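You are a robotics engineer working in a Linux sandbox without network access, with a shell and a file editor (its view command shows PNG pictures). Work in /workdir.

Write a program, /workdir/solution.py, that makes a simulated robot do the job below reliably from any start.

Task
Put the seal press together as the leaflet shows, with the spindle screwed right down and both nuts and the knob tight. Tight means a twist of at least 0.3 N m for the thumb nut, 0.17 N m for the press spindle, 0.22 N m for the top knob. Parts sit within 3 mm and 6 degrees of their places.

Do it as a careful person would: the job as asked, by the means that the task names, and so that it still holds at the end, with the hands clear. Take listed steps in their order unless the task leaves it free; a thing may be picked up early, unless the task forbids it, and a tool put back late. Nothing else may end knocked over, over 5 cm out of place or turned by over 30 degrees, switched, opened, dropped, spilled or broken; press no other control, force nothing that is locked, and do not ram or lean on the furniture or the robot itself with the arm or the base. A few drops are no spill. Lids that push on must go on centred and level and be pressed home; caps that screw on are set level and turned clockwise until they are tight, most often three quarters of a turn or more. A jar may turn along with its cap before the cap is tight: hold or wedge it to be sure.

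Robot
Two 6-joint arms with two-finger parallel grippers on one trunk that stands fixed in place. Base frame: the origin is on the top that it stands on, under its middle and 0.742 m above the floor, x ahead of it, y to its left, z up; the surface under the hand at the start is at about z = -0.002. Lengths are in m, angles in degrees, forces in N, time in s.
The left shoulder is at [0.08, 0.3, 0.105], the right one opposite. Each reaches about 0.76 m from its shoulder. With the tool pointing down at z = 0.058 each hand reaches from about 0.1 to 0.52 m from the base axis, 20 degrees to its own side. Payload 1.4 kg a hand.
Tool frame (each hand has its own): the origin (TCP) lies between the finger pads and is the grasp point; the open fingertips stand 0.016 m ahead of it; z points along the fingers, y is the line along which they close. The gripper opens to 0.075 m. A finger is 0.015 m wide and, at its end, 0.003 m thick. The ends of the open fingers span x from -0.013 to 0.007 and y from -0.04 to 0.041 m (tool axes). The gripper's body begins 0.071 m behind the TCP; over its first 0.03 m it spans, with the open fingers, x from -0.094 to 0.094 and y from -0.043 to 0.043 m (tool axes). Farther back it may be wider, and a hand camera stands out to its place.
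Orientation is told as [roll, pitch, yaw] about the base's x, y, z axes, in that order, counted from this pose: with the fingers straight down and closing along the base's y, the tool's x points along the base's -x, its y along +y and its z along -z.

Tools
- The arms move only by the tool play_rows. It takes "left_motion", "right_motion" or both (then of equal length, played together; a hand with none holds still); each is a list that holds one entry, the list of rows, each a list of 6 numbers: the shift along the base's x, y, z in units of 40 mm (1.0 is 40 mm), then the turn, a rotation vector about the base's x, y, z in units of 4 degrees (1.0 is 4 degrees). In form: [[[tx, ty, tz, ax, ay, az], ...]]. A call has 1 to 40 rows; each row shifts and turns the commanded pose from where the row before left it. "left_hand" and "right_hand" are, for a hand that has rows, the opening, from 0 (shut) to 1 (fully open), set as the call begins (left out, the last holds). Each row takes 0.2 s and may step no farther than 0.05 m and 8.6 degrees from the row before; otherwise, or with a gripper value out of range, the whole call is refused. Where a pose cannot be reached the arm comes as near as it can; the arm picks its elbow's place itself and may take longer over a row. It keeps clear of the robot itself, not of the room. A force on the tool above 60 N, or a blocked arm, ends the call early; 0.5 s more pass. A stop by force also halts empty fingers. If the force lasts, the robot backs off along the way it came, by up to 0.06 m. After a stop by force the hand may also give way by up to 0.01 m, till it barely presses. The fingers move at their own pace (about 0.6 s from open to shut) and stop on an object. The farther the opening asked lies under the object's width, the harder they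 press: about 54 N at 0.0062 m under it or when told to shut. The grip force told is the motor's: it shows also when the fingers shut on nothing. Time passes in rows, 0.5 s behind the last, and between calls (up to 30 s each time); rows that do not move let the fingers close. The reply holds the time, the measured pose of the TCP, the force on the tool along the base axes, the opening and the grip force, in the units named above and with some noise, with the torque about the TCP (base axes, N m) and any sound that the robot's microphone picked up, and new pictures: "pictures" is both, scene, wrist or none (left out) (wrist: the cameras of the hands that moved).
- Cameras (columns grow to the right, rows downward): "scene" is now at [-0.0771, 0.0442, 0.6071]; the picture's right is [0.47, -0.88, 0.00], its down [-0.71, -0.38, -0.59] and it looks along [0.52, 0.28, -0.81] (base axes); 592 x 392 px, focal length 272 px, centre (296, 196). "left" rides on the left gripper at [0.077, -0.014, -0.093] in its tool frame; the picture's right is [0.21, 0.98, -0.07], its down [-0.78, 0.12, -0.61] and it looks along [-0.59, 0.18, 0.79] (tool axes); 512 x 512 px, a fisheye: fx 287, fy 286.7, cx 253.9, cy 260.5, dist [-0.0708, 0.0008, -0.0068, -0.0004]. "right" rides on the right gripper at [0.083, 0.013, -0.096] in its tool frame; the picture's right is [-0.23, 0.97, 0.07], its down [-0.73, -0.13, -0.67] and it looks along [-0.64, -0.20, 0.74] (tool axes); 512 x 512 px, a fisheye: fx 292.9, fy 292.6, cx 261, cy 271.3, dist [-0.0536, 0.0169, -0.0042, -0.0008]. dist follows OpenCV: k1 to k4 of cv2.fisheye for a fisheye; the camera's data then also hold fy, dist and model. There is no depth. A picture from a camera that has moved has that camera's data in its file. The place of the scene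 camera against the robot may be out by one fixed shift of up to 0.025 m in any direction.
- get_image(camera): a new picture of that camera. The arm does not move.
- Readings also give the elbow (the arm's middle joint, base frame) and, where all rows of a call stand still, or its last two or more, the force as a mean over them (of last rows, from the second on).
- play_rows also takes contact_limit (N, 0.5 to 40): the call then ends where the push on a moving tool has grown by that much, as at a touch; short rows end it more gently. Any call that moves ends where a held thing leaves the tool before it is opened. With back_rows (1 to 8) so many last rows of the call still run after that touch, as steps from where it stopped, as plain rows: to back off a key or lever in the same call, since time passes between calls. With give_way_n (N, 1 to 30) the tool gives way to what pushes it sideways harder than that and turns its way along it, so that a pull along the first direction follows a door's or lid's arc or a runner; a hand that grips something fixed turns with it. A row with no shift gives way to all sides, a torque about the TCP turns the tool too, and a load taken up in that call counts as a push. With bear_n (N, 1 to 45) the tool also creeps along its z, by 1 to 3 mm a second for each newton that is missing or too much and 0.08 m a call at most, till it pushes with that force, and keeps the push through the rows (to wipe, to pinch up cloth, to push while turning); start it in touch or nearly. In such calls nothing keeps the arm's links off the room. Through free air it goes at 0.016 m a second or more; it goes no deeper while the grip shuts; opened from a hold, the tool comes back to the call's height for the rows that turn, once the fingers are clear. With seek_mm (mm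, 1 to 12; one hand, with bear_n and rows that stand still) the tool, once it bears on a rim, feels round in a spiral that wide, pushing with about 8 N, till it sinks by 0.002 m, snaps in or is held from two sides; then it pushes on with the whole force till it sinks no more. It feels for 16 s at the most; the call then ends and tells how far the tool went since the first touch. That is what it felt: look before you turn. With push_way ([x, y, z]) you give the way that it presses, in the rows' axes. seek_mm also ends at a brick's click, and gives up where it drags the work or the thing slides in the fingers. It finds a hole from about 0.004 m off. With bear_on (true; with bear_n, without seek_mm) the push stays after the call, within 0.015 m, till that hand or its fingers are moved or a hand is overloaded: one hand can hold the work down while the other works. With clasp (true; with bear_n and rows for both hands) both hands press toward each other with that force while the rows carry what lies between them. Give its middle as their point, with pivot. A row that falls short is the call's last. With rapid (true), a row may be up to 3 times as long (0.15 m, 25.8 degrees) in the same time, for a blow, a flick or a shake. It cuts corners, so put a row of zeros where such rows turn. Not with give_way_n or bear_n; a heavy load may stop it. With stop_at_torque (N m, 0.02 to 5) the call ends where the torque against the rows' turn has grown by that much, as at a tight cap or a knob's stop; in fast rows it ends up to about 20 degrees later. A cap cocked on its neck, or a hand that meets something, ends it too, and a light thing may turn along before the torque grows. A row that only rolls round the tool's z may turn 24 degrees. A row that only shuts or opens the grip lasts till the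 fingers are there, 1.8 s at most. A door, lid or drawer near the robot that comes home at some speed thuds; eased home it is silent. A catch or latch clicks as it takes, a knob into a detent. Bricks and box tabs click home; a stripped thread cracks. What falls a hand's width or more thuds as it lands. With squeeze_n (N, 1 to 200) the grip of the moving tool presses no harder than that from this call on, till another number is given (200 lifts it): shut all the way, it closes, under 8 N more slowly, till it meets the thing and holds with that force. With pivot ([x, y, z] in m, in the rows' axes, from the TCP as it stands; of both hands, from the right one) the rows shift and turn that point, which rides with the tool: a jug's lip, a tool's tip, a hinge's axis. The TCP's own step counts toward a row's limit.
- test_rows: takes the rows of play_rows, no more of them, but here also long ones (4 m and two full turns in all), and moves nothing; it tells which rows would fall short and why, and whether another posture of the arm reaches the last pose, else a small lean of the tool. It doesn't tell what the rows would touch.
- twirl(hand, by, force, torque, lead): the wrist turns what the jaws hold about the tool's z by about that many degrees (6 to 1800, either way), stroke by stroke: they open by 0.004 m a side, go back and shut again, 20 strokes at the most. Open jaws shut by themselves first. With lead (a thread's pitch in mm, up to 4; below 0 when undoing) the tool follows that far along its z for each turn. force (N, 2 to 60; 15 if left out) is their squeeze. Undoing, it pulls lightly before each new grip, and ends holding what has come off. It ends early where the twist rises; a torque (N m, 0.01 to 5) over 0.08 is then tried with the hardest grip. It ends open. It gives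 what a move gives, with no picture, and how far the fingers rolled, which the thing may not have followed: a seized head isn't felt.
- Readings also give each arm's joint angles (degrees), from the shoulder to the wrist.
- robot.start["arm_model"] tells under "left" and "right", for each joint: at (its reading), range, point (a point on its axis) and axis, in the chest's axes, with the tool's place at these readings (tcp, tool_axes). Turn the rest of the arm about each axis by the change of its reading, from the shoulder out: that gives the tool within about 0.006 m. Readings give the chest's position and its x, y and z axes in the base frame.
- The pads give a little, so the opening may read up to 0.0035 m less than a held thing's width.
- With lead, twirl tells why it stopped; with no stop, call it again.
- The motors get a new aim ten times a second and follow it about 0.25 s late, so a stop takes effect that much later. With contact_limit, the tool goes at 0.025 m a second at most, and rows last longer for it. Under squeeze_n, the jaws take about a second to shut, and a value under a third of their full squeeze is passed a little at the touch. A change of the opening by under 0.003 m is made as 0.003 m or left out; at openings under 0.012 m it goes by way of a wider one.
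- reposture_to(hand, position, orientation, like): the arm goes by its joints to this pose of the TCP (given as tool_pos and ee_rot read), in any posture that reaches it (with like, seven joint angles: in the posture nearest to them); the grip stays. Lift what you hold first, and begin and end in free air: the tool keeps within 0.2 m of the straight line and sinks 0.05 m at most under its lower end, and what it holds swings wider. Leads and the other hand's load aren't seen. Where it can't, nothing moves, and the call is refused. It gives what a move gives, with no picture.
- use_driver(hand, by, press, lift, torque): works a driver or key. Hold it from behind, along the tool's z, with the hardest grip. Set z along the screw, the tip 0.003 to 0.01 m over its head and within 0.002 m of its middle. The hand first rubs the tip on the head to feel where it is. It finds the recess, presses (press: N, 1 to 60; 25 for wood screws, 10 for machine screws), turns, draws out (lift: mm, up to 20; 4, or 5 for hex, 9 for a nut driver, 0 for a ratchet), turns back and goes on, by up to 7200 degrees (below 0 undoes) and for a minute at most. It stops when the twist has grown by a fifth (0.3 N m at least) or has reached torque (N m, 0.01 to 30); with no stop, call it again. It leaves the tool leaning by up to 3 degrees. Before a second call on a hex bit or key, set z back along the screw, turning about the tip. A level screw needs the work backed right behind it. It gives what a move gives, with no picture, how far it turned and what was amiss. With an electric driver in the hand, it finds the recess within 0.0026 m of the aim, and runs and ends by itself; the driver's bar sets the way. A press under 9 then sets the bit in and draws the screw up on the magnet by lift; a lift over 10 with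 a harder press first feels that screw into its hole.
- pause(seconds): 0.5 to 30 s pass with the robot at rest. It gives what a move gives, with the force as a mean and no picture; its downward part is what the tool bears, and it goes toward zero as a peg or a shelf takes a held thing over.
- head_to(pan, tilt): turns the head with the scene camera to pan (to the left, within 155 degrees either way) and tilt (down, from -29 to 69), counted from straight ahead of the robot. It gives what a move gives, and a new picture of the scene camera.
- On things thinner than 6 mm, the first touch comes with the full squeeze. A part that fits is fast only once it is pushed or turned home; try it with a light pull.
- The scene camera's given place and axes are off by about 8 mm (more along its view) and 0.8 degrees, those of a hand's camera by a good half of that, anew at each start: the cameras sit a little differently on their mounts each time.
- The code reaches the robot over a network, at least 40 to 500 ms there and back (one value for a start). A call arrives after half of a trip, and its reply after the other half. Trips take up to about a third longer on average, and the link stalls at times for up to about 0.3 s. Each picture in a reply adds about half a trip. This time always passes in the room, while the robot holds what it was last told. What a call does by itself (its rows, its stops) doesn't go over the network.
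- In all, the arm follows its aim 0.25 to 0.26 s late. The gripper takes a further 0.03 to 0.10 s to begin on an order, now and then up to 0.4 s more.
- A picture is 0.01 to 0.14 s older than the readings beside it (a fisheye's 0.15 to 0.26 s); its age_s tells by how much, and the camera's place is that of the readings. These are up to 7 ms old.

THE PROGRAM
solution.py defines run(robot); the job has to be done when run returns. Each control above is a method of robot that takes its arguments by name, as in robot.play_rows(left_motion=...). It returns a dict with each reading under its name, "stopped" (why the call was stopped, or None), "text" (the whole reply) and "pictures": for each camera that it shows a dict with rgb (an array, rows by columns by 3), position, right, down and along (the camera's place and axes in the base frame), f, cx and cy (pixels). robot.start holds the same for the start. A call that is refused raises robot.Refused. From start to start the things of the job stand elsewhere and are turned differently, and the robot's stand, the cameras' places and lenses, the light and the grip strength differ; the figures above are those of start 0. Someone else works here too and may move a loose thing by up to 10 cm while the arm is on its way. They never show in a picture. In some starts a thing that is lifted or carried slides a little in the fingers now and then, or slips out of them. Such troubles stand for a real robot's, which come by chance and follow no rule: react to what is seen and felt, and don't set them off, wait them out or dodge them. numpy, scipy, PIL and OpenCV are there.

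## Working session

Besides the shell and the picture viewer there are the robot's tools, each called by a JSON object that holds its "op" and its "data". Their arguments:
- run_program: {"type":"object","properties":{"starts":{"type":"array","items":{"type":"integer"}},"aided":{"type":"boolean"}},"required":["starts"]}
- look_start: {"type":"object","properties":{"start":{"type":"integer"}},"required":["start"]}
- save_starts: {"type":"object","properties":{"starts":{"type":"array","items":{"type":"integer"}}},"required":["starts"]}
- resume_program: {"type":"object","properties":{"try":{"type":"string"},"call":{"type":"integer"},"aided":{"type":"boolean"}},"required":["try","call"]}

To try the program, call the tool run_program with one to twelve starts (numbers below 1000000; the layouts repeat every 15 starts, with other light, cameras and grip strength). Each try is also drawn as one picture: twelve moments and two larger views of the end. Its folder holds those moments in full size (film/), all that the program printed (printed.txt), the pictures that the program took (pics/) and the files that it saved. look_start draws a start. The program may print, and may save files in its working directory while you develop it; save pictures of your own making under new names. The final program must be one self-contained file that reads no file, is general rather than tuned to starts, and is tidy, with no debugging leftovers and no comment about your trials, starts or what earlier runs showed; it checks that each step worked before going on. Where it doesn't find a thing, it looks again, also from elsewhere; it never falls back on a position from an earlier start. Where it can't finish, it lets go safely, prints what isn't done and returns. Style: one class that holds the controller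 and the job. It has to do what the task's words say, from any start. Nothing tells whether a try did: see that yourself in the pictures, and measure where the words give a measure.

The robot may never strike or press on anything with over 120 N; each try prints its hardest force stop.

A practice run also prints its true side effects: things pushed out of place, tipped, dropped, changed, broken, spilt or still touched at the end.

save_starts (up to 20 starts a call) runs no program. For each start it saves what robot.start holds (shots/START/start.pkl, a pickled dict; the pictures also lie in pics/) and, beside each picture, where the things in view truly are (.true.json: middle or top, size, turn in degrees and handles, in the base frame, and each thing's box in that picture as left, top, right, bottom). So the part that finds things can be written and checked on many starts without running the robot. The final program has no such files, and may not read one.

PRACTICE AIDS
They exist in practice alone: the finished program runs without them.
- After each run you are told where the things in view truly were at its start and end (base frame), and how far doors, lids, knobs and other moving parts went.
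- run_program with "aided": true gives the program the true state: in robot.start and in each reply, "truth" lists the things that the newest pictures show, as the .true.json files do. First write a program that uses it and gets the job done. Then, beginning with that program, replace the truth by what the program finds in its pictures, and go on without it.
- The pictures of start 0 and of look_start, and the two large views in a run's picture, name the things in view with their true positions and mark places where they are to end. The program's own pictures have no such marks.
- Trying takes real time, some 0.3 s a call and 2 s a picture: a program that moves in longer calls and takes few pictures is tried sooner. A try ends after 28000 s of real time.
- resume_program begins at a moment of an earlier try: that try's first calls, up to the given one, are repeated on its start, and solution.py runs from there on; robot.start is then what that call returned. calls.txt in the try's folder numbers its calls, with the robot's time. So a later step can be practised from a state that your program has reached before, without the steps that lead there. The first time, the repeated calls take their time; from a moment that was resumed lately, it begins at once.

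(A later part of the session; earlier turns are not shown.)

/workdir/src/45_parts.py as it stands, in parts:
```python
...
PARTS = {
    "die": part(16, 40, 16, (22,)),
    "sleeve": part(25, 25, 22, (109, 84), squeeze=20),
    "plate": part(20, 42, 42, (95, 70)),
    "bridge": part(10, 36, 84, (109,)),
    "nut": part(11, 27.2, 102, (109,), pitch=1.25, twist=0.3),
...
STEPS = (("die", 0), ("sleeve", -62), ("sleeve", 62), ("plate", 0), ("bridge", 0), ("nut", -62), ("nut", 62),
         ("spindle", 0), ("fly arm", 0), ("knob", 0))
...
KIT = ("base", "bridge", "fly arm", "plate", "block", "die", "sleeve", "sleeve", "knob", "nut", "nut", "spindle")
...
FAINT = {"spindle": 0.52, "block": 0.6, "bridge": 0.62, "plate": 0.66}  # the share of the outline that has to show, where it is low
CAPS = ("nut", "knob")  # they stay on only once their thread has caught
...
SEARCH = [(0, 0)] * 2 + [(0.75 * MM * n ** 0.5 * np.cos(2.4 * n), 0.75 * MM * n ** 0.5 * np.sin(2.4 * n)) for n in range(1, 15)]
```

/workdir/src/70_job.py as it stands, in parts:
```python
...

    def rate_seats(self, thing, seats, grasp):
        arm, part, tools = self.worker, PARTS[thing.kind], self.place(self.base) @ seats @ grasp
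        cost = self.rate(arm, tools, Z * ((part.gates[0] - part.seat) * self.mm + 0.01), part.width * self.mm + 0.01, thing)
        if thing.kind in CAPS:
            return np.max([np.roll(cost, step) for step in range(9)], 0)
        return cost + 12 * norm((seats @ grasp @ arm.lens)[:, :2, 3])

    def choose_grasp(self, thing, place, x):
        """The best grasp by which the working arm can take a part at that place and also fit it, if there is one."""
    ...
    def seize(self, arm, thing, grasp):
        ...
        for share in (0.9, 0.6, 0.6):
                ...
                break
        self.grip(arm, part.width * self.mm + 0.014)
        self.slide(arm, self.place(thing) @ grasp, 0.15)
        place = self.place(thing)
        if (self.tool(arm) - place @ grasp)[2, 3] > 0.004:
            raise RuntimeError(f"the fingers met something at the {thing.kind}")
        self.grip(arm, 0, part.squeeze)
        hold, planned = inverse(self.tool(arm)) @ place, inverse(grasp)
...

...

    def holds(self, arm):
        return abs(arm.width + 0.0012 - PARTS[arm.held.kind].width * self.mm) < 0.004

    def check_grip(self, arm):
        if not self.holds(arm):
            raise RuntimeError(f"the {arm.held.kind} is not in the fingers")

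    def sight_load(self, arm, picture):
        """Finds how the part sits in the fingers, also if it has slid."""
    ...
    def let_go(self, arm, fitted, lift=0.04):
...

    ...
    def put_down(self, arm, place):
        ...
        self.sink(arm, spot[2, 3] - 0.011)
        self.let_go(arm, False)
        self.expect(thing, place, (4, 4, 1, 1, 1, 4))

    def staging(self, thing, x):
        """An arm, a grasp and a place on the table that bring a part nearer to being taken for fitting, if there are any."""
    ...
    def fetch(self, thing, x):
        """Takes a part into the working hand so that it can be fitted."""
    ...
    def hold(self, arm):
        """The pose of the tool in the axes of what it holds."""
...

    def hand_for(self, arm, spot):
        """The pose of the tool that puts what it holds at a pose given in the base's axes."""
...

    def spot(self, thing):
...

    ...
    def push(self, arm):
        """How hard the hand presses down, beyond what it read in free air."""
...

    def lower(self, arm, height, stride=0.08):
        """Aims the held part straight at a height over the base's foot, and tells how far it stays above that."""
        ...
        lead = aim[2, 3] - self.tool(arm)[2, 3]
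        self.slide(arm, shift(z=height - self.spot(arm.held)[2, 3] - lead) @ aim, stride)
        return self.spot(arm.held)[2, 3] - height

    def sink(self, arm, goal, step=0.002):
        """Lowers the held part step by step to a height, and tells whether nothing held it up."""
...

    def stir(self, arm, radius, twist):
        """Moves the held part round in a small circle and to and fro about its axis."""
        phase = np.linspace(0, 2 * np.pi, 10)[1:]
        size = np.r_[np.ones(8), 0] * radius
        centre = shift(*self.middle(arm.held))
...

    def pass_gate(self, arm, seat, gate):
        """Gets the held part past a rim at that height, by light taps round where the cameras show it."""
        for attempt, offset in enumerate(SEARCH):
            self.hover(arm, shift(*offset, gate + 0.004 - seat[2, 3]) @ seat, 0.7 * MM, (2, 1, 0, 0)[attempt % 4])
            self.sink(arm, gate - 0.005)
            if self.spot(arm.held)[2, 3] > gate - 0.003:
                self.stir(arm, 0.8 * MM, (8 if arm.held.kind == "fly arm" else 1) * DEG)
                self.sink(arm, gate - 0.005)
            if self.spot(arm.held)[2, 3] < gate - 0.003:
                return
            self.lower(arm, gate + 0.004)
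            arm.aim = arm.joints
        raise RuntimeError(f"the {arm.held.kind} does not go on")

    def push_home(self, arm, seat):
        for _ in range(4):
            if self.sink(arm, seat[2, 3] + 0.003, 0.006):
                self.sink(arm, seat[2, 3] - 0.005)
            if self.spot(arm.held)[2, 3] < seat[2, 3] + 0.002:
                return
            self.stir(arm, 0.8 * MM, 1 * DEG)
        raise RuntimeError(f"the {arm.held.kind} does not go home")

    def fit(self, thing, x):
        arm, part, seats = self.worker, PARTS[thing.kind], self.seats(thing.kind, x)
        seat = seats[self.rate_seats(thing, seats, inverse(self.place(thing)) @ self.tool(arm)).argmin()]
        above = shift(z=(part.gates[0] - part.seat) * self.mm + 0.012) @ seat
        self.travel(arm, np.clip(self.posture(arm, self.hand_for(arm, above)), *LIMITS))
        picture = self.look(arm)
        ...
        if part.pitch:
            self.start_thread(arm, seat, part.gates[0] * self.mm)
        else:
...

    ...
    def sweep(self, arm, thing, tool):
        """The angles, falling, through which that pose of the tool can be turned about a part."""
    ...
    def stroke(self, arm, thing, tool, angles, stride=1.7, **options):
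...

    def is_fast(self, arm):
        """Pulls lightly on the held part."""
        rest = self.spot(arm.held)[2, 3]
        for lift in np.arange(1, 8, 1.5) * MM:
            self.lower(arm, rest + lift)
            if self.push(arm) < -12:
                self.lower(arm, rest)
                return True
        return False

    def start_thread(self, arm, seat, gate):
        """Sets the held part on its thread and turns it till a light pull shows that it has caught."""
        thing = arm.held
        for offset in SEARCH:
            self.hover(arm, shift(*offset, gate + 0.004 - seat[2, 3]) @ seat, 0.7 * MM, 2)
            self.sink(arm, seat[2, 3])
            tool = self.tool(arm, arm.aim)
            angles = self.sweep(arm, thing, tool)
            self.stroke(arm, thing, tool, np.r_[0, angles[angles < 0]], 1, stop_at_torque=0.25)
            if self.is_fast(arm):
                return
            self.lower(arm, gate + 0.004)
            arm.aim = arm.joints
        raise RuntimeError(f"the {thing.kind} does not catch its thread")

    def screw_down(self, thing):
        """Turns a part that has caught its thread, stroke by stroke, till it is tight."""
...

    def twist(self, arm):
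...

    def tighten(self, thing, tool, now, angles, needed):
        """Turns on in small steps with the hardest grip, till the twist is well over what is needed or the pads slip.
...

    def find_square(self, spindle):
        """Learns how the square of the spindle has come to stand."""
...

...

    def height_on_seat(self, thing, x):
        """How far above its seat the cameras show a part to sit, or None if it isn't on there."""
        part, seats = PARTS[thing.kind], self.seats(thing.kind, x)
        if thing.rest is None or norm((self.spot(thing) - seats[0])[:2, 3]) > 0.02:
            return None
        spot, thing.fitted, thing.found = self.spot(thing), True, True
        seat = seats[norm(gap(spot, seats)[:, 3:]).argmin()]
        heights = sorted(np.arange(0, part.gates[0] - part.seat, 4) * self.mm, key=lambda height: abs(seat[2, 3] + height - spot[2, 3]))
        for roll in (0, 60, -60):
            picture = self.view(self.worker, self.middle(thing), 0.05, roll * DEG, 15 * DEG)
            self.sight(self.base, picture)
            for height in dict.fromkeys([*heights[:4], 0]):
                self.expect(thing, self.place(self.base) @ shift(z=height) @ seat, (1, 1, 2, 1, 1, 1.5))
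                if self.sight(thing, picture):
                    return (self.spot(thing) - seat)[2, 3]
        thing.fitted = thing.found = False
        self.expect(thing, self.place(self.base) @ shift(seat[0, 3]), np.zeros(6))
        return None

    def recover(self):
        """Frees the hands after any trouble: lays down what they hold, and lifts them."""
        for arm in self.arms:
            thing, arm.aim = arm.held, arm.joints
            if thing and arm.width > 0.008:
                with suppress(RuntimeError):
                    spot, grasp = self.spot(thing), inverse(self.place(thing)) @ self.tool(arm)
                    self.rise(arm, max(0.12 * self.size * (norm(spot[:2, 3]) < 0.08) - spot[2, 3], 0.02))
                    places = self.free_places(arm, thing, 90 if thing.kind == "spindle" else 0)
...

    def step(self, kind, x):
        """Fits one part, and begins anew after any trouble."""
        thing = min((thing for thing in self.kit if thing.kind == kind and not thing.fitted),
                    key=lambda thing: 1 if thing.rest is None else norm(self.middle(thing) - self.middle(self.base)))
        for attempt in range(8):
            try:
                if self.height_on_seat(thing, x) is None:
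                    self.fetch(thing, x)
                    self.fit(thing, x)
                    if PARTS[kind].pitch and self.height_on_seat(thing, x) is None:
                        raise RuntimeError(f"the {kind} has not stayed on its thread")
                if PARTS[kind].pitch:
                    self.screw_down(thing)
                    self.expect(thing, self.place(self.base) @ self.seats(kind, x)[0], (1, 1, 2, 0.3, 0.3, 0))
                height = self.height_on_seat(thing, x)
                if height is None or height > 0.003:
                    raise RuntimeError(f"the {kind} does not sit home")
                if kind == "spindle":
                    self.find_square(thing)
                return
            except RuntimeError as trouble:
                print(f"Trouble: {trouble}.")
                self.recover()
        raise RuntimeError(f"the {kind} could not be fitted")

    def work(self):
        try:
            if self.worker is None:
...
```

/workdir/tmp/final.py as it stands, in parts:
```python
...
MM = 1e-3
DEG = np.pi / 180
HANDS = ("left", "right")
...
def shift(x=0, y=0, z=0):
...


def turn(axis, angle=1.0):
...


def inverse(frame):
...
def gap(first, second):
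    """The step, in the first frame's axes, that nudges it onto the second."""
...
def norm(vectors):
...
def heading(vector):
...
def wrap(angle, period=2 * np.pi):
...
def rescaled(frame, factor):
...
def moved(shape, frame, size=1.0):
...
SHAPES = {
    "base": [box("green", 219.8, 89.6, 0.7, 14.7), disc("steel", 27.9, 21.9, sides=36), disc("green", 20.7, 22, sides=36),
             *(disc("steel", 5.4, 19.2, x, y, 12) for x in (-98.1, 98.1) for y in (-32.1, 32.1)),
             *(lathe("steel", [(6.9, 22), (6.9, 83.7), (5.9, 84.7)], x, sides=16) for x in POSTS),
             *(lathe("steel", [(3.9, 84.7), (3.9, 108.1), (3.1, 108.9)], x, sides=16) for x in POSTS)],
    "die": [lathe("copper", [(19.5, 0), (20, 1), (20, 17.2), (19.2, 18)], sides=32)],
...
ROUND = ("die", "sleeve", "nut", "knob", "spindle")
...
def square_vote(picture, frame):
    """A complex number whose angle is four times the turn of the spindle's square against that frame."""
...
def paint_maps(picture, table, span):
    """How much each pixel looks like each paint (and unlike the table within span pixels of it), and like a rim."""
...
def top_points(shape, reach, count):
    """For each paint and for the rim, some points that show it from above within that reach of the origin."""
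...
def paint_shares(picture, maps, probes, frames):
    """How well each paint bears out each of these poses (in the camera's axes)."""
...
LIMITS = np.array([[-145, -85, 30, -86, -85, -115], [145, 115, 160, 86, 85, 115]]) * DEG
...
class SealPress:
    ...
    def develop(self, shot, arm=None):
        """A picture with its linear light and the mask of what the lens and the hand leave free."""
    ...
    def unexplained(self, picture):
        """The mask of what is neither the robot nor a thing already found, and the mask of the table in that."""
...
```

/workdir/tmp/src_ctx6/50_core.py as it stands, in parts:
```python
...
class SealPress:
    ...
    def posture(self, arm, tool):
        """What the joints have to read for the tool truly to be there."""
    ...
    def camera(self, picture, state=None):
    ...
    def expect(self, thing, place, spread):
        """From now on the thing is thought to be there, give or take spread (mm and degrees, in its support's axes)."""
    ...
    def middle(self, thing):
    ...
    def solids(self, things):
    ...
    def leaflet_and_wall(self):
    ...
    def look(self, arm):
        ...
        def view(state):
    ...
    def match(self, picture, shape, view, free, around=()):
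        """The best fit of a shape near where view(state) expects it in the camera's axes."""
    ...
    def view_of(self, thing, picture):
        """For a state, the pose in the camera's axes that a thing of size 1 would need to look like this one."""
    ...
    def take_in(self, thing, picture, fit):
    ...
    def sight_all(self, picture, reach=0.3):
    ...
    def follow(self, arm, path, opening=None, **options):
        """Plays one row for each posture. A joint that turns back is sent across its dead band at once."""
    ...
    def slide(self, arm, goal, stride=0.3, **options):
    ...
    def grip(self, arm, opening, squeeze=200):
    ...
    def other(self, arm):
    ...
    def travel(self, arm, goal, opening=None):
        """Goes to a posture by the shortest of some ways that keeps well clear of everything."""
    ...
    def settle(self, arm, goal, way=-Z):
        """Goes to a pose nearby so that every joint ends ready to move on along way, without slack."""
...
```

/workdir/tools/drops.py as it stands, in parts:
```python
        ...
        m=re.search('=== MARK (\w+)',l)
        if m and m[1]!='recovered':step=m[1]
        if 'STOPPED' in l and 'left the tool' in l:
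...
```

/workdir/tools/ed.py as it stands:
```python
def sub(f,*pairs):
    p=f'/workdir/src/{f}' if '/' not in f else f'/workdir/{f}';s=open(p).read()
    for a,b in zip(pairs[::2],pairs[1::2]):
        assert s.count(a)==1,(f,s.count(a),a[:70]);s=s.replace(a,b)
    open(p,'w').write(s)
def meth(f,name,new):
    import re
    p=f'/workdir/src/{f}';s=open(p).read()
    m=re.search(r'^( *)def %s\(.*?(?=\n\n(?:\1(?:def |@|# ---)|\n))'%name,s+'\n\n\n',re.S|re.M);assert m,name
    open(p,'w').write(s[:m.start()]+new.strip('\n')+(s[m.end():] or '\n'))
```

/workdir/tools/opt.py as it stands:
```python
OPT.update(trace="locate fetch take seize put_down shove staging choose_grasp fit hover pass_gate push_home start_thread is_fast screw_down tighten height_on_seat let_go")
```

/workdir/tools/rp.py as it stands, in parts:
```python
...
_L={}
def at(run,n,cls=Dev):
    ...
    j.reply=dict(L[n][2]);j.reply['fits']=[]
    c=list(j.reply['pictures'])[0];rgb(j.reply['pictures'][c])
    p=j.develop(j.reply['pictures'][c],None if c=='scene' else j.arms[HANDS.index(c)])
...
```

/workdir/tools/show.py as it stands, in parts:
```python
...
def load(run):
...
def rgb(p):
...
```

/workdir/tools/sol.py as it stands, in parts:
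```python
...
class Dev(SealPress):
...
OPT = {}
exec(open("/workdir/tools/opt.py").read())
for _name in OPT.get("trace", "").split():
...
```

```bash
cd /workdir/tools && cp -r ../src ../tmp/src_ctx7 && cat > /tmp/e1.py <<'E'
from ed import *
J='70_job.py'
sub(J,'''        self.slide(arm, self.place(thing) @ grasp, 0.15)
        place = self.place(thing)
''','''        place = self.place(thing)
        self.slide(arm, place @ grasp, 0.15)
        self.follow(arm, [arm.aim])
''','''        self.slide(arm, shift(z=height - self.spot(arm.held)[2, 3] - lead) @ aim, stride)
''','''        self.slide(arm, shift(z=height - self.spot(arm.held)[2, 3] - lead) @ aim, stride)
        self.check_grip(arm)
''')
meth(J,'pass_gate','''
    def pass_gate(self, arm, seat, gate):
        """Gets the held part past a rim at that height, by light taps round where the cameras show it.
        Gives the seat as it was felt."""
        for attempt, offset in enumerate(SEARCH):
            self.hover(arm, shift(*offset, gate + 0.004 - seat[2, 3]) @ seat, 0.7 * MM, (2, 1, 0, 0)[attempt % 4])
            self.sink(arm, gate - 0.005)
            if self.spot(arm.held)[2, 3] > gate - 0.003:
                self.stir(arm, 8 * DEG if arm.held.kind == "fly arm" else DEG)
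                self.sink(arm, gate - 0.005)
            if self.spot(arm.held)[2, 3] < gate - 0.003:
                return shift(*offset) @ seat
            self.lower(arm, gate + 0.004)
            arm.aim = arm.joints
        raise RuntimeError(f"the {arm.held.kind} does not go on")
''')
sub(J,'def stir(self, arm, radius, twist):','def stir(self, arm, twist):','size = np.r_[np.ones(8), 0] * radius','size = np.r_[np.ones(8), 0] * 0.8 * MM')
meth(J,'push_home','''
    def push_home(self, arm, seat):
        """Lowers the held part as far as it goes. Where it binds, it is stirred and centred anew in turn."""
        for attempt in range(7):
            if self.sink(arm, seat[2, 3] + 0.003, 0.005):
                self.sink(arm, seat[2, 3] - 0.005)
            height = (self.spot(arm.held) - seat)[2, 3]
            if height < 0.002 + attempt * 0.4 * MM:
                return
            if attempt % 2:
                self.hover(arm, shift(z=height + 0.002) @ seat, 0.7 * MM, 1)
            else:
                self.stir(arm, DEG)
''')
meth(J,'fit','''
    def bring(self, thing, x):
        """Carries the held part over its seat, and gives that seat."""
        arm, part, seats = self.worker, PARTS[thing.kind], self.seats(thing.kind, x)
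        seat = seats[self.rate_seats(thing, seats, self.hold(arm)).argmin()]
        above = shift(z=(part.gates[0] - part.seat) * self.mm + 0.012) @ seat
        self.travel(arm, np.clip(self.posture(arm, self.hand_for(arm, above)), *LIMITS))
        self.inspect(arm)
        return seat

    def set_on(self, thing, seat):
        """Threads the held part on from where it is, and lets go of it."""
        arm = self.worker
        gates = [gate * self.mm for gate in PARTS[thing.kind].gates if gate * self.mm < self.spot(thing)[2, 3] + 0.003]
        if thing.kind in CAPS:
            self.start_thread(arm, seat, PARTS[thing.kind].gates[0] * self.mm)
        else:
            for gate in gates:
                seat = self.pass_gate(arm, seat, gate)
            self.push_home(arm, shift(z=SPINDLE_THREAD * self.mm * (thing.kind == "spindle")) @ seat)
        self.let_go(arm, True, 0.03)

    def set_right(self, thing, x):
        """Takes hold again of a part that has stuck on its way home."""
        grasp = self.choose_grasp(thing, self.place(thing), x)
        if grasp is None:
            raise RuntimeError(f"the {thing.kind} does not sit home")
        self.seize(self.worker, thing, grasp)
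        self.inspect(self.worker)
        self.set_on(thing, self.nearest_seat(thing, x))
''')
meth(J,'hover','''
    def inspect(self, arm):
        picture = self.look(arm)
        self.sight_load(arm, picture)
        self.sight_all(picture, 0.22)

    def hover(self, arm, spot, tolerance, looks):
        """Brings the held part to a pose given in the base's axes."""
        for attempt in range(looks + 2):
            self.settle(arm, self.hand_for(arm, spot))
            if attempt < looks:
                self.inspect(arm)
            miss = gap(spot, self.spot(arm.held))
            if norm(miss[:2]) + (0 if arm.held.kind in ROUND else 0.03 * abs(miss[5])) < tolerance * (1 + attempt / 4):
                break
        arm.friction = self.reply[arm.hand + "_force"][2]
''')
meth(J,'is_fast','''
    def is_fast(self, arm):
        """Pulls lightly on the held part, which comes up if it is loose."""
        rest = self.spot(arm.held)[2, 3]
        for lift in np.arange(1, 11, 1.5) * MM:
            if self.lower(arm, rest + lift) < -0.005 or self.push(arm) < -12:
                self.lower(arm, rest)
                return True
        return False
''')
meth(J,'start_thread','''
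    def start_thread(self, arm, seat, gate):
        """Sets the held part on its thread and turns it till a light pull shows that it has caught."""
        thing = arm.held
        for offset in SEARCH[:5]:
            self.hover(arm, shift(*offset, gate + 0.004 - seat[2, 3]) @ seat, 0.7 * MM, 2)
            self.sink(arm, seat[2, 3])
            tool = self.tool(arm, arm.aim)
            angles = self.sweep(arm, thing, tool)
            self.stroke(arm, thing, tool, np.r_[0, angles[angles < 0]], 1, stop_at_torque=0.25)
            if self.is_fast(arm):
                return
            arm.aim = arm.joints
        raise RuntimeError(f"the {thing.kind} does not catch its thread")
''')
meth(J,'screw_down','''
    def screw_down(self, thing, x):
        """Turns a part that sits on its thread, stroke by stroke, till it is tight."""
        arm, part = self.worker, PARTS[thing.kind]
        self.expect(thing, self.place(self.base) @ self.seats(thing.kind, x)[0], np.zeros(6))
        upright = shift(*self.place(thing)[:3, 3]) @ turn(Z, heading(self.middle(thing) - arm.foot))
        spins, tilts = np.array(list(product((0, -70, 70), (0, 6, 12, 18, 24, 30)))).T * DEG
        options = [(tool, self.sweep(arm, thing, tool), tilt) for tool, tilt in zip(upright @ self.grasp(thing.kind, spins, tilts), tilts)]
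        tool, angles, _ = max(options, key=lambda option: len(option[1]) - option[2] / (2 * DEG))
        if len(angles) < 4:
            raise RuntimeError(f"there is no room to turn the {thing.kind}")
        opening, now, drags, tight = part.width * self.mm + 0.012, 0, [0.05], False
        self.travel(arm, np.clip(self.posture(arm, tool @ shift(z=-0.04)), *LIMITS), opening)
        self.slide(arm, tool, 0.2)
        for _ in range(int(9 * 2 * np.pi / np.ptp(angles))):
            self.stroke(arm, thing, tool, angles[angles >= now][::-1])
            arm.aim = arm.joints
            self.grip(arm, 0, 25)
            if not self.holds(arm, thing):
                raise RuntimeError(f"the {thing.kind} is not on its thread")
            start = heading(self.tool(arm)[:, 1])
            free = self.stroke(arm, thing, shift(z=-MM) @ tool, angles, stop_at_torque=0.2)
            drags += [self.twist(arm)] * free
            self.grip(arm, opening)
            now = angles[0] - max(wrap(start - heading(self.tool(arm)[:, 1]) - 3) + 3, 0)
            if not free:
                now, tight = self.tighten(thing, tool, now, angles, np.median(drags) + part.twist)
            if tight:
                return self.slide(arm, self.tool(arm) @ shift(z=-0.035))
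        raise RuntimeError(f"the {thing.kind} does not get tight")
''')
sub(J,'''    def holds(self, arm):
        return abs(arm.width + 0.0012 - PARTS[arm.held.kind].width * self.mm) < 0.004
''','''    def holds(self, arm, thing):
        return abs(arm.width + 0.0012 - PARTS[thing.kind].width * self.mm) < 0.004
''','if not self.holds(arm):','if not self.holds(arm, arm.held):')
meth(J,'find_square','''
    def find_square(self):
        """Learns how the square of the spindle has come to stand."""
        spindle, vote = self.kit[KIT.index("spindle")], 0
        for roll in (-60, -20, 20, 60):
            picture = self.view(self.worker, self.middle(spindle), 0.05, roll * DEG, 15 * DEG)
            self.sight_all(picture)
            vote += square_vote(picture, rescaled(inverse(self.camera(picture)) @ self.place(spindle), 1 / self.size))
        self.expect(spindle, self.place(spindle) @ turn(Z, np.angle(vote) / 4), (0.3, 0.3, 0.5, 0.2, 0.2, 0))
''')
sub(J,'''    def rate_seats(self''','''    def nearest_seat(self, thing, x):
        seats = self.seats(thing.kind, x)
        return seats[norm(gap(self.spot(thing), seats)[:, 3:]).argmin()]

    def rate_seats(self''')
meth(J,'height_on_seat','''
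    def height_on_seat(self, thing, x):
        """How far above its seat the cameras show a part to sit, or None if it isn't on there."""
        def likeness(height):
            self.expect(thing, self.place(self.base) @ shift(z=height) @ seat, (1, 1, 2, 1, 1, 1.5))
            fit = self.trace(thing, picture)
            return fit.score + 0.05 * (height == 0) if fit else 0
        if thing.rest is None or norm((self.spot(thing) - self.nearest_seat(thing, x))[:2, 3]) > 0.02:
            return None
        part, seat, point, seen = PARTS[thing.kind], self.nearest_seat(thing, x), self.middle(thing), []
        thing.fitted = thing.found = True
        for roll in (0, 60, -60):
            self.expect(thing, self.place(self.base) @ seat, np.zeros(6))
            picture = self.view(self.worker, point, 0.05, roll * DEG, 15 * DEG)
            self.sight(self.base, picture)
            likeness(max(np.arange(0, part.gates[0] - part.seat + 3, 4) * self.mm, key=likeness))
            if self.sight(thing, picture):
                seen.append((self.spot(thing) - seat)[2, 3])
                if seen[-1] < HOME_WITHIN:
                    return seen[-1]
        if seen:
            likeness(np.median(seen))
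            return np.median(seen)
        thing.fitted = thing.found = False
        self.expect(thing, self.place(self.base) @ shift(seat[0, 3], 0.03), np.zeros(6))
        return None
''')
meth(J,'step','''
    def step(self, kind, x):
        """Fits one part. Each round begins with a look at its seat, and does what is still missing."""
        thing = min((thing for thing in self.kit if thing.kind == kind and not thing.fitted),
                    key=lambda thing: 1 if thing.rest is None else norm(self.middle(thing) - self.middle(self.base)))
        loose = bool(PARTS[kind].pitch)
        for _ in range(14):
            try:
                height = self.height_on_seat(thing, x)
                if height is None:
                    if kind == "fly arm":
                        self.find_square()
                    loose = bool(PARTS[kind].pitch)
                    self.fetch(thing, x)
                    self.set_on(thing, self.bring(thing, x))
                elif height < HOME_WITHIN and not loose:
                    return
                elif PARTS[kind].pitch:
                    self.screw_down(thing, x)
                    loose = False
                else:
                    self.set_right(thing, x)
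            except RuntimeError as trouble:
                print(f"Trouble: {trouble}.")
                self.recover()
        raise RuntimeError(f"the {kind} could not be fitted")
''')
sub('45_parts.py','''ENDS =''','''SPINDLE_THREAD = 12.4  # how far above its seat the spindle rests before it is screwed in
HOME_WITHIN = 0.0028
ENDS =''')
meth('50_core.py','sight','''
    def trace(self, thing, picture):
        """The fit of a thing's outline near where it is expected, or None if it is hidden."""
        others = self.solids(other for other in self.kit if other.found and other is not thing) + self.leaflet_and_wall()
        around = moved(others, rescaled(inverse(self.place(thing)), 1 / self.size), 1 / self.size)
        fit = self.match(picture, SHAPES[thing.kind], self.view_of(thing, picture), picture["free"], around)
        return fit if fit and fit.shown > 0.3 and fit.length.sum() > (40 if picture["arm"] else 20) else None

    def sight(self, thing, picture):
        """Looks for a thing where it is expected and learns from it. Tells whether it is there, or None if it is hidden."""
        fit = self.trace(thing, picture)
        return fit and bool(fit.score > 0.8 * FAINT.get(thing.kind, 0.7)) and self.take_in(thing, picture, fit)
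''')
E
PYTHONPATH=. python3 /tmp/e1.py && cd .. && ./build.sh && grep -n "def " src/70_job.py | wc -l; grep -h "height_on_seat -\?0" runs/018_start*/dev.txt | awk '{print $5*1000}' | sort -n | xargs
```

```text
57
-1.8 -1.4 -1.2 -1.2 -1.1 -1.1 -1 -0.9 -0.9 -0.9 -0.8 -0.8 -0.8 -0.8 -0.7 -0.7 -0.7 -0.7 -0.6 -0.5 -0.5 -0.5 -0.5 -0.5 -0.5 -0.5 -0.4 -0.4 -0.4 -0.4 -0.4 -0.3 -0.3 -0.3 -0.3 -0.3 -0.3 -0.2 -0.2 -0.2 -0.1 -0.1 -0.1 -0.1 -0.1 0 0 0 0 0 0 0 0 0.1 0.1 0.1 0.1 0.1 0.2 0.2 0.2 0.2 0.3 0.3 0.3 0.3 0.3 0.3 0.3 0.3 0.4 0.4 0.4 0.4 0.4 0.4 0.5 0.5 0.5 0.5 0.5 0.5 0.5 0.5 0.6 0.6 0.7 0.7 0.7 0.7 0.7 0.7 0.8 0.9 0.9 1 1 1.1 1.1 1.1 1.3 3.8 4 4 4.1 4.1 4.2 4.3 4.4 4.4 4.5 4.5 4.5 4.8 4.9 5 5 5.1 5.1 5.3 5.3 5.7 5.7 6 6 6 6.4 6.7 7.1 8.7 10.4 10.4 11.5 12 13.2 13.9 14
```

```bash
cd /workdir/tools && cat > /tmp/e2.py <<'E'
from ed import *
J='70_job.py'
sub(J,'''            self.stroke(arm, thing, tool, np.r_[0, angles[angles < 0]], 1, stop_at_torque=0.25)
            if self.is_fast(arm):
                return
            arm.aim = arm.joints
''','''            angles = np.r_[0, angles[angles < 0]]
            self.stroke(arm, thing, tool, angles, 1, stop_at_torque=0.25)
            if self.is_fast(arm):
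                return
            self.stroke(arm, thing, shift(z=0.012) @ tool, angles[::-1])
            arm.aim = arm.joints
''','''        arm, part = self.worker, PARTS[thing.kind]
        self.expect(thing, self.place(self.base) @ self.seats(thing.kind, x)[0], np.zeros(6))
        upright = shift(*self.place(thing)[:3, 3]) @ turn(Z, heading(self.middle(thing) - arm.foot))
''','''        arm, part, seat = self.worker, PARTS[thing.kind], self.place(self.base) @ self.seats(thing.kind, x)[0]
        self.expect(thing, shift(z=0.014) @ seat, np.zeros(6))
        upright = shift(*seat[:3, 3]) @ turn(Z, heading(seat[:3, 3] - arm.foot))
''','tool @ shift(z=-0.04)','tool @ shift(z=-0.045)','''            if not self.holds(arm, thing):
                raise''','''            if not self.holds(arm, thing):
                self.lose(thing, seat @ shift(y=0.03))
                raise''','''                self.let_go(arm, False)
                thing.found = False
                self.expect(thing, shift(z=-self.spot(thing)[2, 3]) @ self.place(thing), np.zeros(6))
''','''                self.let_go(arm, False)
                self.lose(thing, self.place(thing))
''','spot, grasp = self.spot(thing), inverse(self.place(thing)) @ self.tool(arm)','spot, grasp = self.spot(thing), self.hold(arm)')
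meth(J,'height_on_seat','''
    def lose(self, thing, place):
        """A part may have fallen from that place: it is to be looked for down there."""
        thing.fitted = thing.found = False
        self.expect(thing, shift(z=self.mean[self.table_slot][0] - place[2, 3]) @ place, np.zeros(6))

    def height_on_seat(self, thing, x):
        """How far above its seat the cameras show a part to sit, or None if it isn't on there."""
        def suppose(height):
            self.expect(thing, self.place(self.base) @ shift(z=height) @ seat, (1, 1, 2, 1, 1, 1.5))

        def likeness(height):
            suppose(height)
            fit = self.trace(thing, picture)
            return fit.score + 0.05 * (height == 0) if fit else 0
        if thing.rest is None:
            self.lose(thing, self.place(self.base) @ self.seats(thing.kind, x)[0])
        part, seat, seen = PARTS[thing.kind], self.nearest_seat(thing, x), []
        *aside, last = (self.spot(thing) - seat)[:3, 3]
        if norm(aside) > 0.02:
            return None
        thing.fitted = thing.found = True
        for roll in (0, 60, -60):
            suppose(max(last, 0))
            picture = self.view(self.worker, self.middle(thing), 0.05, roll * DEG, 15 * DEG)
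            self.sight(self.base, picture)
            suppose(max(np.arange(0, part.gates[0] - part.seat + 3, 4) * self.mm, key=likeness))
            if self.sight(thing, picture):
                seen.append((self.spot(thing) - seat)[2, 3])
                if seen[-1] < HOME_WITHIN:
                    return seen[-1]
        if not seen:
            return self.lose(thing, self.place(self.base) @ seat @ shift(y=0.03))
        suppose(np.median(seen))
        return np.median(seen)
''')
E
PYTHONPATH=. python3 /tmp/e2.py && cd .. && ./build.sh && cd tools && cat > s1.py <<'E'
# false positives on an empty seat / scores by height on filled seats
from rp import *
def scores(j,thing,x,p):
    part=PARTS[thing.kind];seat=j.nearest_seat(thing,x) if thing.fitted else j.seats(thing.kind,x)[0]
    thing.fitted=thing.found=True;o=[]
    for h in np.arange(0,part.gates[0]-part.seat+3,4)*j.mm:
        j.expect(thing,j.place(j.base)@shift(z=h)@seat,(1,1,2,1,1,1.5));f=j.trace(thing,p);o.append(f.score if f else 0)
    return np.array(o)
R={}
for f in sorted(glob.glob('/workdir/runs/018_start*/mark_*.pkl')):
    if 'recovered' in f:continue
    run=f.split('/')[-2];n=int(f.split('_')[-2])
    if run not in _L if False else False:pass
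    import rp
    if run not in rp._L:rp._L.clear();rp._L[run]=load(run)
    L=rp._L[run]
    if not L[n][2]['pictures']:continue
    for which in (0,-1):
        j=Dev.__new__(Dev);j.__dict__.update(pickle.load(open(f,'rb'))[1]);j.reply=dict(L[n][2])
        c=list(j.reply['pictures'])[0];rgb(j.reply['pictures'][c])
        i=len(j.done)+which
        if c=='scene' or not 0<=i<10:continue
        p=j.develop(j.reply['pictures'][c],j.arms[HANDS.index(c)])
        kind,x=STEPS[i]
        T=[t for t in j.kit if t.kind==kind and t.fitted==(which<0)]
        t=min(T,key=lambda t:abs(j.spot(t)[0,3]-x*j.mm) if which else 0)
        s=scores(j,t,x,p)
        R.setdefault((kind,which),[]).append(s.max() if which==0 else (s[0],s[2:].max()))
for k,v in sorted(R.items()):
    print(k);print(np.array(v).T)
E
time python3 s1.py
```

```text
('bridge', -1)
[[0.92 0.91 0.89 0.88 0.82 0.84 0.8  0.89 0.9  0.89 0.88]
 [0.9  0.23 0.87 0.86 0.8  0.83 0.78 0.86 0.3  0.45 0.77]]
('bridge', 0)
[0.14 0.13 0.17 0.09 0.16 0.21 0.11 0.12 0.13 0.17 0.14]
('die', -1)
[[0.93 0.92 0.94 0.94 0.99 0.94 0.89 0.98 0.96 0.94 0.98 0.98]
 [0.58 0.52 0.84 0.86 0.78 0.83 0.55 0.89 0.85 0.87 0.72 0.85]]
('die', 0)
[0.72 0.67 0.75 0.   0.   0.   0.72 1.   0.   0.69 0.72 0.73]
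('fly arm', -1)
[[0.84 0.83 0.81 0.76 0.78 0.83 0.81 0.81]
 [0.84 0.83 0.31 0.76 0.78 0.81 0.81 0.81]]
('fly arm', 0)
[0.25 0.27 0.16 0.15 0.22 0.12 0.14 0.18]
('knob', 0)
[0.05 0.12 0.22 0.04 0.04 0.15 0.12 0.02]
('nut', -1)
[[0.95 0.85 0.92 0.93 0.94 0.89 0.93 0.75 0.89 0.92 0.92 0.93 0.95 0.74 0.96 0.83 0.96 0.98 0.9 ]
 [0.42 0.85 0.43 0.93 0.44 0.88 0.38 0.41 0.41 0.38 0.4  0.92 0.41 0.41 0.41 0.42 0.96 0.98 0.9 ]]
('nut', 0)
[0.14 0.13 0.32 0.22 0.18 0.1  0.11 0.13 0.14 0.36 0.22 0.16 0.1  0.18 0.14 0.14 0.12 0.3  0.23 0.22 0.15]
('plate', -1)
[[0.93 0.94 0.94 0.94 0.95 0.92 0.76 0.93 0.95 0.96 0.96]
 [0.46 0.48 0.94 0.49 0.46 0.49 0.46 0.56 0.94 0.5  0.95]]
('plate', 0)
[0.31 0.45 0.27 0.23 0.28 0.32 0.38 0.3  0.15 0.36 0.43]
('sleeve', -1)
[[0.93 0.94 0.97 0.96 0.98 0.96 0.94 0.92 0.97 0.95 0.94 0.96 0.95 0.96 0.93 0.93 0.93 0.93 0.94 0.95 0.95 0.94 0.95]
 [0.93 0.93 0.34 0.96 0.98 0.96 0.95 0.92 0.97 0.95 0.94 0.96 0.95 0.96 0.93 0.93 0.93 0.93 0.94 0.35 0.95 0.94 0.95]]
('sleeve', 0)
[0.21 0.35 0.33 0.31 0.35 0.32 0.32 0.27 0.27 0.4  0.32 0.34 0.28 0.21 0.21 0.36 0.26 0.38 0.27 0.35 0.29 0.41 0.32 0.26]
('spindle', -1)
[[0.8  0.83 0.67 0.67 0.81 0.73 0.76 0.74]
 [0.8  0.83 0.65 0.68 0.81 0.73 0.76 0.73]]
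('spindle', 0)
[0.39 0.37 0.35 0.35 0.44 0.41 0.39 0.39 0.37]
real	2m3.543s
user	2m2.879s
sys	0m0.204s
```

```bash
cd /workdir && for f in runs/018_start*/dev.txt; do grep -B1 "< height_on_seat -\?0" $f | grep -A1 "see \(spindle\|knob\)" | grep -v "^--" | paste - - | awk '{for(i=1;i<=NF;i++) if($i=="height_on_seat") h=$(i+1); printf "%s:%s@%.0f ", $4,$7,h*1000}'; echo; done; cd tools; cat > s2.py <<'E'
from rp import *
import rp
R={}
for f in sorted(glob.glob('/workdir/runs/018_start*/mark_*.pkl')):
    if 'recovered' in f:continue
    run=f.split('/')[-2];n=int(f.split('_')[-2])
    if run not in rp._L:rp._L.clear();rp._L[run]=load(run)
    L=rp._L[run]
    if not L[n][2]['pictures']:continue
    for which in (0,-1):
        j=Dev.__new__(Dev);j.__dict__.update(pickle.load(open(f,'rb'))[1]);j.reply=dict(L[n][2])
        c=list(j.reply['pictures'])[0];rgb(j.reply['pictures'][c])
        i=len(j.done)+which
        if c=='scene' or not 0<=i<10:continue
        p=j.develop(j.reply['pictures'][c],j.arms[HANDS.index(c)])
        kind,x=STEPS[i]
        T=[t for t in j.kit if t.kind==kind and t.fitted==(which<0)]
        t=min(T,key=lambda t:abs(j.spot(t)[0,3]-x*j.mm) if which else 0)
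        if which==0:t.fitted=t.found=True;j.expect(t,j.place(j.base)@j.seats(kind,x)[0],np.zeros(6))
        paint=SHAPES[kind][0].paint
        maps,probes=paint_maps(p,j.unexplained(p)[1],120),top_points(SHAPES[kind],.2,48)
        R.setdefault((kind,which),[]).append(paint_shares(p,maps,{paint:probes[paint]},j.view_of(t,p)(j.mean)[None])[0,0])
for k,v in sorted(R.items()):print(k,np.sort(v))
E
python3 s2.py
```

```text
spindle:0.75@12 spindle:0.80@1 knob:0.99@5 knob:0.99@1 
spindle:0.83@12 spindle:0.69@1 knob:0.95@9 knob:0.99@1 
spindle:0.82@14 spindle:0.76@1 knob:0.99@6 knob:1.00@1 
spindle:0.50@-1 spindle:0.73@4 spindle:0.72@5 spindle:0.62@0 knob:0.82@7 knob:0.99@1 

spindle:0.68@10 spindle:0.68@1 knob:0.99@7 knob:0.99@1 

spindle:0.67@10 spindle:0.76@0 knob:0.99@5 knob:0.99@0 
spindle:0.81@14 spindle:0.64@1 knob:0.95@6 knob:0.97@1 
spindle:0.84@13 spindle:0.72@0 knob:0.99@6 knob:1.00@1 


('bridge', -1) [0.67 0.73 0.73 0.74 0.74 0.77 0.8  0.82 0.85 0.86 0.87]
('bridge', 0) [0.11 0.11 0.12 0.13 0.13 0.14 0.14 0.18 0.19 0.2  0.25]
('die', -1) [0.48 0.52 0.57 0.68 0.7  0.73 0.79 0.85 0.87 0.9  0.9  0.96]
('die', 0) [0.01 0.01 0.02 0.03 0.03 0.03 0.03 0.03 0.03 0.03 0.05 0.07]
('fly arm', -1) [0.66 0.74 0.77 0.77 0.78 0.78 0.79 0.8 ]
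('fly arm', 0) [0.26 0.32 0.32 0.34 0.38 0.39 0.4  0.44]
('knob', 0) [0.15 0.21 0.28 0.29 0.4  0.4  0.47 0.49]
('nut', -1) [0.38 0.42 0.65 0.66 0.66 0.68 0.7  0.73 0.73 0.73 0.74 0.75 0.75 0.79 0.8  0.9  0.92 0.92 0.92]
('nut', 0) [0.06 0.08 0.08 0.09 0.09 0.1  0.1  0.11 0.11 0.12 0.12 0.15 0.15 0.18 0.2  0.2  0.21 0.23 0.26 0.35 0.43]
('plate', -1) [0.59 0.62 0.66 0.7  0.71 0.74 0.75 0.78 0.82 0.87 0.88]
('plate', 0) [0.15 0.22 0.24 0.3  0.3  0.32 0.34 0.35 0.37 0.39 0.41]
('sleeve', -1) [0.43 0.43 0.44 0.45 0.46 0.47 0.47 0.47 0.49 0.5  0.51 0.52 0.52 0.53 0.56 0.56 0.62 0.64 0.65 0.7  0.73 0.73 0.79]
('sleeve', 0) [0.06 0.06 0.07 0.07 0.07 0.08 0.08 0.08 0.08 0.08 0.08 0.09 0.09 0.09 0.09 0.11 0.11 0.11 0.11 0.12 0.12 0.14 0.15 0.15]
('spindle', -1) [0.64 0.68 0.69 0.71 0.73 0.74 0.76 0.8 ]
('spindle', 0) [0.12 0.17 0.18 0.19 0.22 0.24 0.25 0.27 0.28]
```

```bash
cd /workdir/tools && cat > /tmp/e3.py <<'E'
from ed import *
J='70_job.py'
meth(J,'height_on_seat','''
    def suppose(self, thing, seat, height):
        self.expect(thing, self.place(self.base) @ shift(z=height) @ seat, (1, 1, 2, 1, 1, 1.5))

    def sight_on_seat(self, thing, seat, picture):
        """Looks for a part's outline and paint at every height over its seat, and tells whether it is there."""
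        part, paint, likeness = PARTS[thing.kind], SHAPES[thing.kind][0].paint, {}
        maps, probes = paint_maps(picture, self.unexplained(picture)[1], 120), {paint: top_points(SHAPES[thing.kind], 0.2, 48)[paint]}
        for height in np.arange(0, part.gates[0] - part.seat + 3, 4) * self.mm:
            self.suppose(thing, seat, height)
            fit = self.trace(thing, picture)
            if fit and fit.score > 0.55 and paint_shares(picture, maps, probes, fit.frame[None]) > 0.2:
                likeness[height] = fit.score + 0.05 * (height == 0)
        self.suppose(thing, seat, max(likeness, key=likeness.get, default=0))
        return bool(likeness and self.sight(thing, picture))

    def height_on_seat(self, thing, x):
        """How far above its seat the cameras show a part to sit, or None if it isn't on there."""
        if thing.rest is None:
            self.lose(thing, self.place(self.base) @ self.seats(thing.kind, x)[0])
        seat, heights = self.nearest_seat(thing, x), []
        *aside, height = (self.spot(thing) - seat)[:3, 3]
        if norm(aside) > 0.02:
            return None
        thing.fitted = thing.found = True
        for roll in (0, 60, -60):
            self.suppose(thing, seat, max(height, 0, *heights))
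            picture = self.view(self.worker, self.middle(thing), 0.05, roll * DEG, 15 * DEG)
            self.sight(self.base, picture)
            if self.sight_on_seat(thing, seat, picture):
                heights.append((self.spot(thing) - seat)[2, 3])
                if heights[-1] < HOME_WITHIN:
                    return heights[-1]
        if not heights:
            return self.lose(thing, self.place(self.base) @ seat @ shift(y=0.03))
        self.suppose(thing, seat, np.median(heights))
        return np.median(heights)
''')
sub('tools/opt.py',' choose_grasp fit ',' drag bring set_on set_right ')
E
PYTHONPATH=. python3 /tmp/e3.py && cd .. && ./build.sh && grep -n "def height_on_seat" -A32 src/70_job.py | tail -12; cat tools/show.py tools/mont.py; tools/lg.sh 018_start42 306 313 "xxx" 170 | grep -v "see \(base\|die\|sleeve\|plate\|bridge\)"; tools/lg.sh 018_start31 425 430 "xxx" 170 | grep "spindle"; tools/lg.sh 018_start35 250 254 "xxx" 170 | grep "nut"
```

```text
531-
532-    def recover(self):
533-        """Frees the hands after any trouble: lays down what they hold, and lifts them."""
534-        for arm in self.arms:
535-            thing, arm.aim = arm.held, arm.joints
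536-            if thing and arm.width > 0.008:
537-                with suppress(RuntimeError):
538-                    spot, grasp = self.spot(thing), self.hold(arm)
539-                    self.rise(arm, max(0.12 * self.size * (norm(spot[:2, 3]) < 0.08) - spot[2, 3], 0.02))
540-                    places = self.free_places(arm, thing, 90 if thing.kind == "spindle" else 0)
541-                    for place in self.places_for(arm, thing, places, grasp)[:1]:
542-                        self.put_down(arm, place)
# show.py run "[ids]" [zoom=1] [crop x,y,w,h or -] [cols] [overlay=1]
import sys,pickle,cv2,numpy as np,glob
from mont import montage
def load(run):
    L=pickle.load(open(glob.glob(f'/workdir/runs/{run}*/log.pkl')[0] if not glob.glob(f'/workdir/runs/{run}/log.pkl') else f'/workdir/runs/{run}/log.pkl','rb'))
    return L
def rgb(p):
    if 'rgb' not in p:p['rgb']=cv2.imdecode(p['png'],1) if 'png' in p else cv2.imread(p['file'])[...,::-1].copy()
    return p['rgb']
def draw(r,c,z=1,box=None,overlay=True):
    p=r['pictures'][c];im=np.ascontiguousarray(rgb(p)[...,::-1]);x,y,w,h=box or (0,0,im.shape[1],im.shape[0])
    im=cv2.resize(im[y:y+h,x:x+w],None,fx=z,fy=z,interpolation=cv2.INTER_CUBIC);im=(255*(im/255.)**0.75).astype(np.uint8)
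    for f in r.get('fits',[]) if overlay else []:
        if f['camera']!=c:continue
        for uv,s in zip(f['pixels'],f['support']):
            u,v=((uv-[x,y]+.5)*z-.5).round().astype(int);cv2.circle(im,(int(u),int(v)),int(z>1.5),(0,255,0) if s>.5 and f['ok'] else (0,255,255) if s>.5 else (255,0,255),-1)
    return im
if __name__=='__main__':
    a=sys.argv+[None]*6;L=load(a[1]);ims=[]
    for i in eval(a[2]):
        for c in L[i][2]['pictures']:
            im=draw(L[i][2],c,float(a[3] or 1),eval(a[4]) if a[4] and a[4]!='-' else None,a[6]!='0');cv2.putText(im,f'{i}{c[0]}',(2,20),0,0.7,(0,255,255),2);ims.append(im)
    montage(ims,'/workdir/tmp/a.png',int(a[5] or 3))
import sys,pickle,cv2,numpy as np
def montage(ims,out,cols=3,scale=1.0):
    ims=[cv2.resize(i,None,fx=scale,fy=scale,interpolation=cv2.INTER_CUBIC if scale>=1 else cv2.INTER_AREA) for i in ims]
    H=max(i.shape[0] for i in ims);W=max(i.shape[1] for i in ims)
    ims=[cv2.copyMakeBorder(i,0,H-i.shape[0],0,W-i.shape[1],0) for i in ims]
    while len(ims)%cols: ims.append(ims[0]*0)
    cv2.imwrite(out,np.vstack([np.hstack(ims[i:i+cols]) for i in range(0,len(ims),cols)]))
if __name__=='__main__':
    L=pickle.load(open(sys.argv[1]+'/log.pkl','rb'));ims=[]
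    for i in eval(sys.argv[2]):
        for c,p in L[i][2]['pictures'].items():
            im=np.ascontiguousarray(p['rgb'][...,::-1]);cv2.putText(im,f'{i}{c[0]}',(2,20),0,0.7,(0,255,255),2);ims.append(im)
    montage(ims,sys.argv[3],int(sys.argv[4]),float(sys.argv[5]))
[306 472s]  STOPPED play_rows stopped in row 5 (right hand): the held thing left the tool
[306 472s] !!! TROUBLE the right arm did not arrive (stopped in row 5 (right hand): the held thing left the tool
[308 475s] < let_go w 12.0 F [-2.6 -4.3 -1.4] M [0.03 -0.04 0.0]
[308 475s] === MARK recovered cpu 41 wall 496
[308 475s] < height_on_seat w 12.0 F [-2.6 -4.3 -1.4] M [0.03 -0.04 0.0]
[310 477s]   see knob OK sc 0.99 sh 1.00 len 134 d 0.22 chi 2 [-1.5 -0.7 3. 0.4 0.8 0.6]
[310 477s]   see cand nut face 0 m 0.56 sc 0.94 col 0.68 sh 1.00 len 110 [88. 56. -2.]
[310 477s]   see cand nut face 90 m 0.00 sc 0.80 col 0.75 sh 1.00 len 116 [84. 70. 12.]
[310 477s]   see cand nut face 90 m 0.00 sc 0.67 col 0.73 sh 1.00 len 137 [92. 50. 12.]
[310 477s]   see cand nut face 90 m 0.00 sc 0.80 col 0.81 sh 1.00 len 108 [68. 44. 12.]
[310 477s]   see cand nut face 180 m 0.50 sc 0.94 col 0.76 sh 1.00 len 140 [84. 64. 14.]
[310 477s]   FOUND nut True face 0 sc 0.94 col 0.68 len 110 chi 1 [85. 62. 10.]
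[312 484s]   see cand nut face 0 m 0.49 sc 0.85 col 0.81 sh 1.00 len 147 [84. 64. -2.]
[312 484s]   see cand nut face 0 m 0.47 sc 0.84 col 0.81 sh 1.00 len 147 [68. 44. -2.]
[312 484s]   see cand nut face 90 m 0.00 sc 0.53 col 0.79 sh 1.00 len 141 [97. 69. 12.]
[312 484s]   see cand nut face 90 m 0.00 sc 0.70 col 0.83 sh 1.00 len 131 [79. 59. 12.]
[312 484s]   see cand nut face 90 m 0.00 sc 0.71 col 0.84 sh 1.00 len 129 [58. 48. 12.]
[312 484s]   see cand nut face 90 m 0.00 sc 0.56 col 0.73 sh 1.00 len 145 [78. 40. 12.]
[312 484s]   see cand nut face 180 m 0.46 sc 0.89 col 0.79 sh 1.00 len 190 [80. 64. 14.]
[312 484s]   FOUND nut True face 0 sc 0.85 col 0.81 len 147 chi 3 [84. 64. 10.]
[312 484s]  < locate w 74.8 F [-0.1 5.1 0.0] M [-0.07 0.07 -0.01]
[312 484s]  < choose_grasp [0. -0. 18.8] w 74.8 F [-0.1 5.1 0.0] M [-0.07 0.07 -0.01]
[425 902s]   see cand spindle face 90 m 0.00 sc 0.75 col 0.07 sh 0.64 len 172 [453. -66. 16.]
[425 902s]   see cand spindle face 90 m 0.00 sc 0.79 col 0.05 sh 0.63 len 168 [437. -105. 16.]
[425 902s]   see cand spindle face 90 m 0.00 sc 0.50 col 0.12 sh 0.78 len 212 [475. -127. 16.]
[425 902s]   see cand spindle face 90 m 0.00 sc 0.47 col 0.06 sh 0.61 len 173 [405. -73. 16.]
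[425 902s]   not found ['spindle']
[425 902s]   see spindle no sc 0.38 sh 1.00 len 261 d 0.26 chi -1 [-0.1 -0.2 0.4 0.1 -0.1 -0.1] err [21.2 11. -2.7] true [0.464 -0.12 0.016] yaw -178.0 tilt 90
[427 907s]   see cand spindle face 90 m 0.00 sc 0.78 col 0.22 sh 0.71 len 182 [462. -77. 16.]
[427 907s]   see cand spindle face 90 m 0.09 sc 0.56 col 0.51 sh 0.80 len 199 [471. -138. 16.]
[427 907s]   see cand spindle face 90 m 0.00 sc 0.45 col 0.08 sh 0.65 len 179 [409. -81. 16.]
[427 907s]   see cand spindle face 90 m 0.00 sc 0.51 col 0.44 sh 0.75 len 197 [471. -143. 16.]
[427 907s]   FOUND spindle True face 90 sc 0.56 col 0.51 len 199 chi 1 [464. -108. 15.] err [-0.1 3.5 -0.6] true [0.464 -0.12 0.016] yaw -178.0 tilt 90
[429 913s]   see cand spindle face 90 m 0.00 sc 0.70 col 0.17 sh 0.64 len 220 [453. -66. 16.]
[429 913s]   see cand spindle face 90 m 0.00 sc 0.70 col 0.08 sh 0.61 len 219 [459. -92. 16.]
[429 913s]   not found ['spindle']
[429 913s]   see spindle OK sc 0.43 sh 1.00 len 343 d 0.17 chi 5 [5.8 -2.8 1.3 -1. -0.8 -0.3] err [1. 3.7 -2.4] true [0.464 -0.12 0.016] yaw -178.0 tilt 90
[250 414s] === MARK nut cpu 61 wall 454
[252 417s]   see nut OK sc 0.94 sh 1.00 len 115 d 0.23 chi 1 [0.5 -0.2 -0.8 0.5 -0.1 -3.9] err [4. -2.2 1.] true [0.353 -0.292 0.002] yaw -6.0 tilt 0
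[252 417s]   see cand nut face 90 m 0.13 sc 0.86 col 0.60 sh 0.62 len 76 [421. -149. 11.]
[252 417s]   see cand nut face 90 m 0.13 sc 0.87 col 0.60 sh 0.62 len 75 [405. -129. 11.]
[252 417s]   see cand nut face 180 m 0.00 sc 0.64 col 0.52 sh 0.65 len 108 [416. -156. 13.]
[252 417s]   see cand nut face 180 m 0.00 sc 0.63 col 0.52 sh 0.65 len 109 [400. -136. 13.]
[252 417s]   FOUND nut True face 90 sc 0.87 col 0.60 len 75 chi 3 [411. -158. 10.] err [6.4 -2.7 8.5] true [0.408 -0.155 0.002] yaw -49.0 tilt 0
[252 417s] !!! TROUBLE the nut is out of reach @ step>fetch>rake
[254 422s]   see nut OK sc 0.94 sh 1.00 len 113 d 0.23 chi 0 [0.2 -0. -0.3 0.5 -0. -1.5] err [4.1 -2.1 1.] true [0.353 -0.292 0.002] yaw -6.0 tilt 0
[254 422s]   see cand nut face 180 m 0.00 sc 0.61 col 0.53 sh 0.63 len 103 [416. -156. 13.]
[254 422s]   not found ['nut']
[254 422s]   see nut OK sc 0.83 sh 1.00 len 80 d 0.20 chi 0 [2. -0.2 -1. -0.2 -0.2 -0.] err [6.4 -2.6 8.3] true [0.408 -0.155 0.002] yaw -49.0 tilt 0
[254 422s] !!! TROUBLE the nut is out of reach @ step>fetch>rake
```

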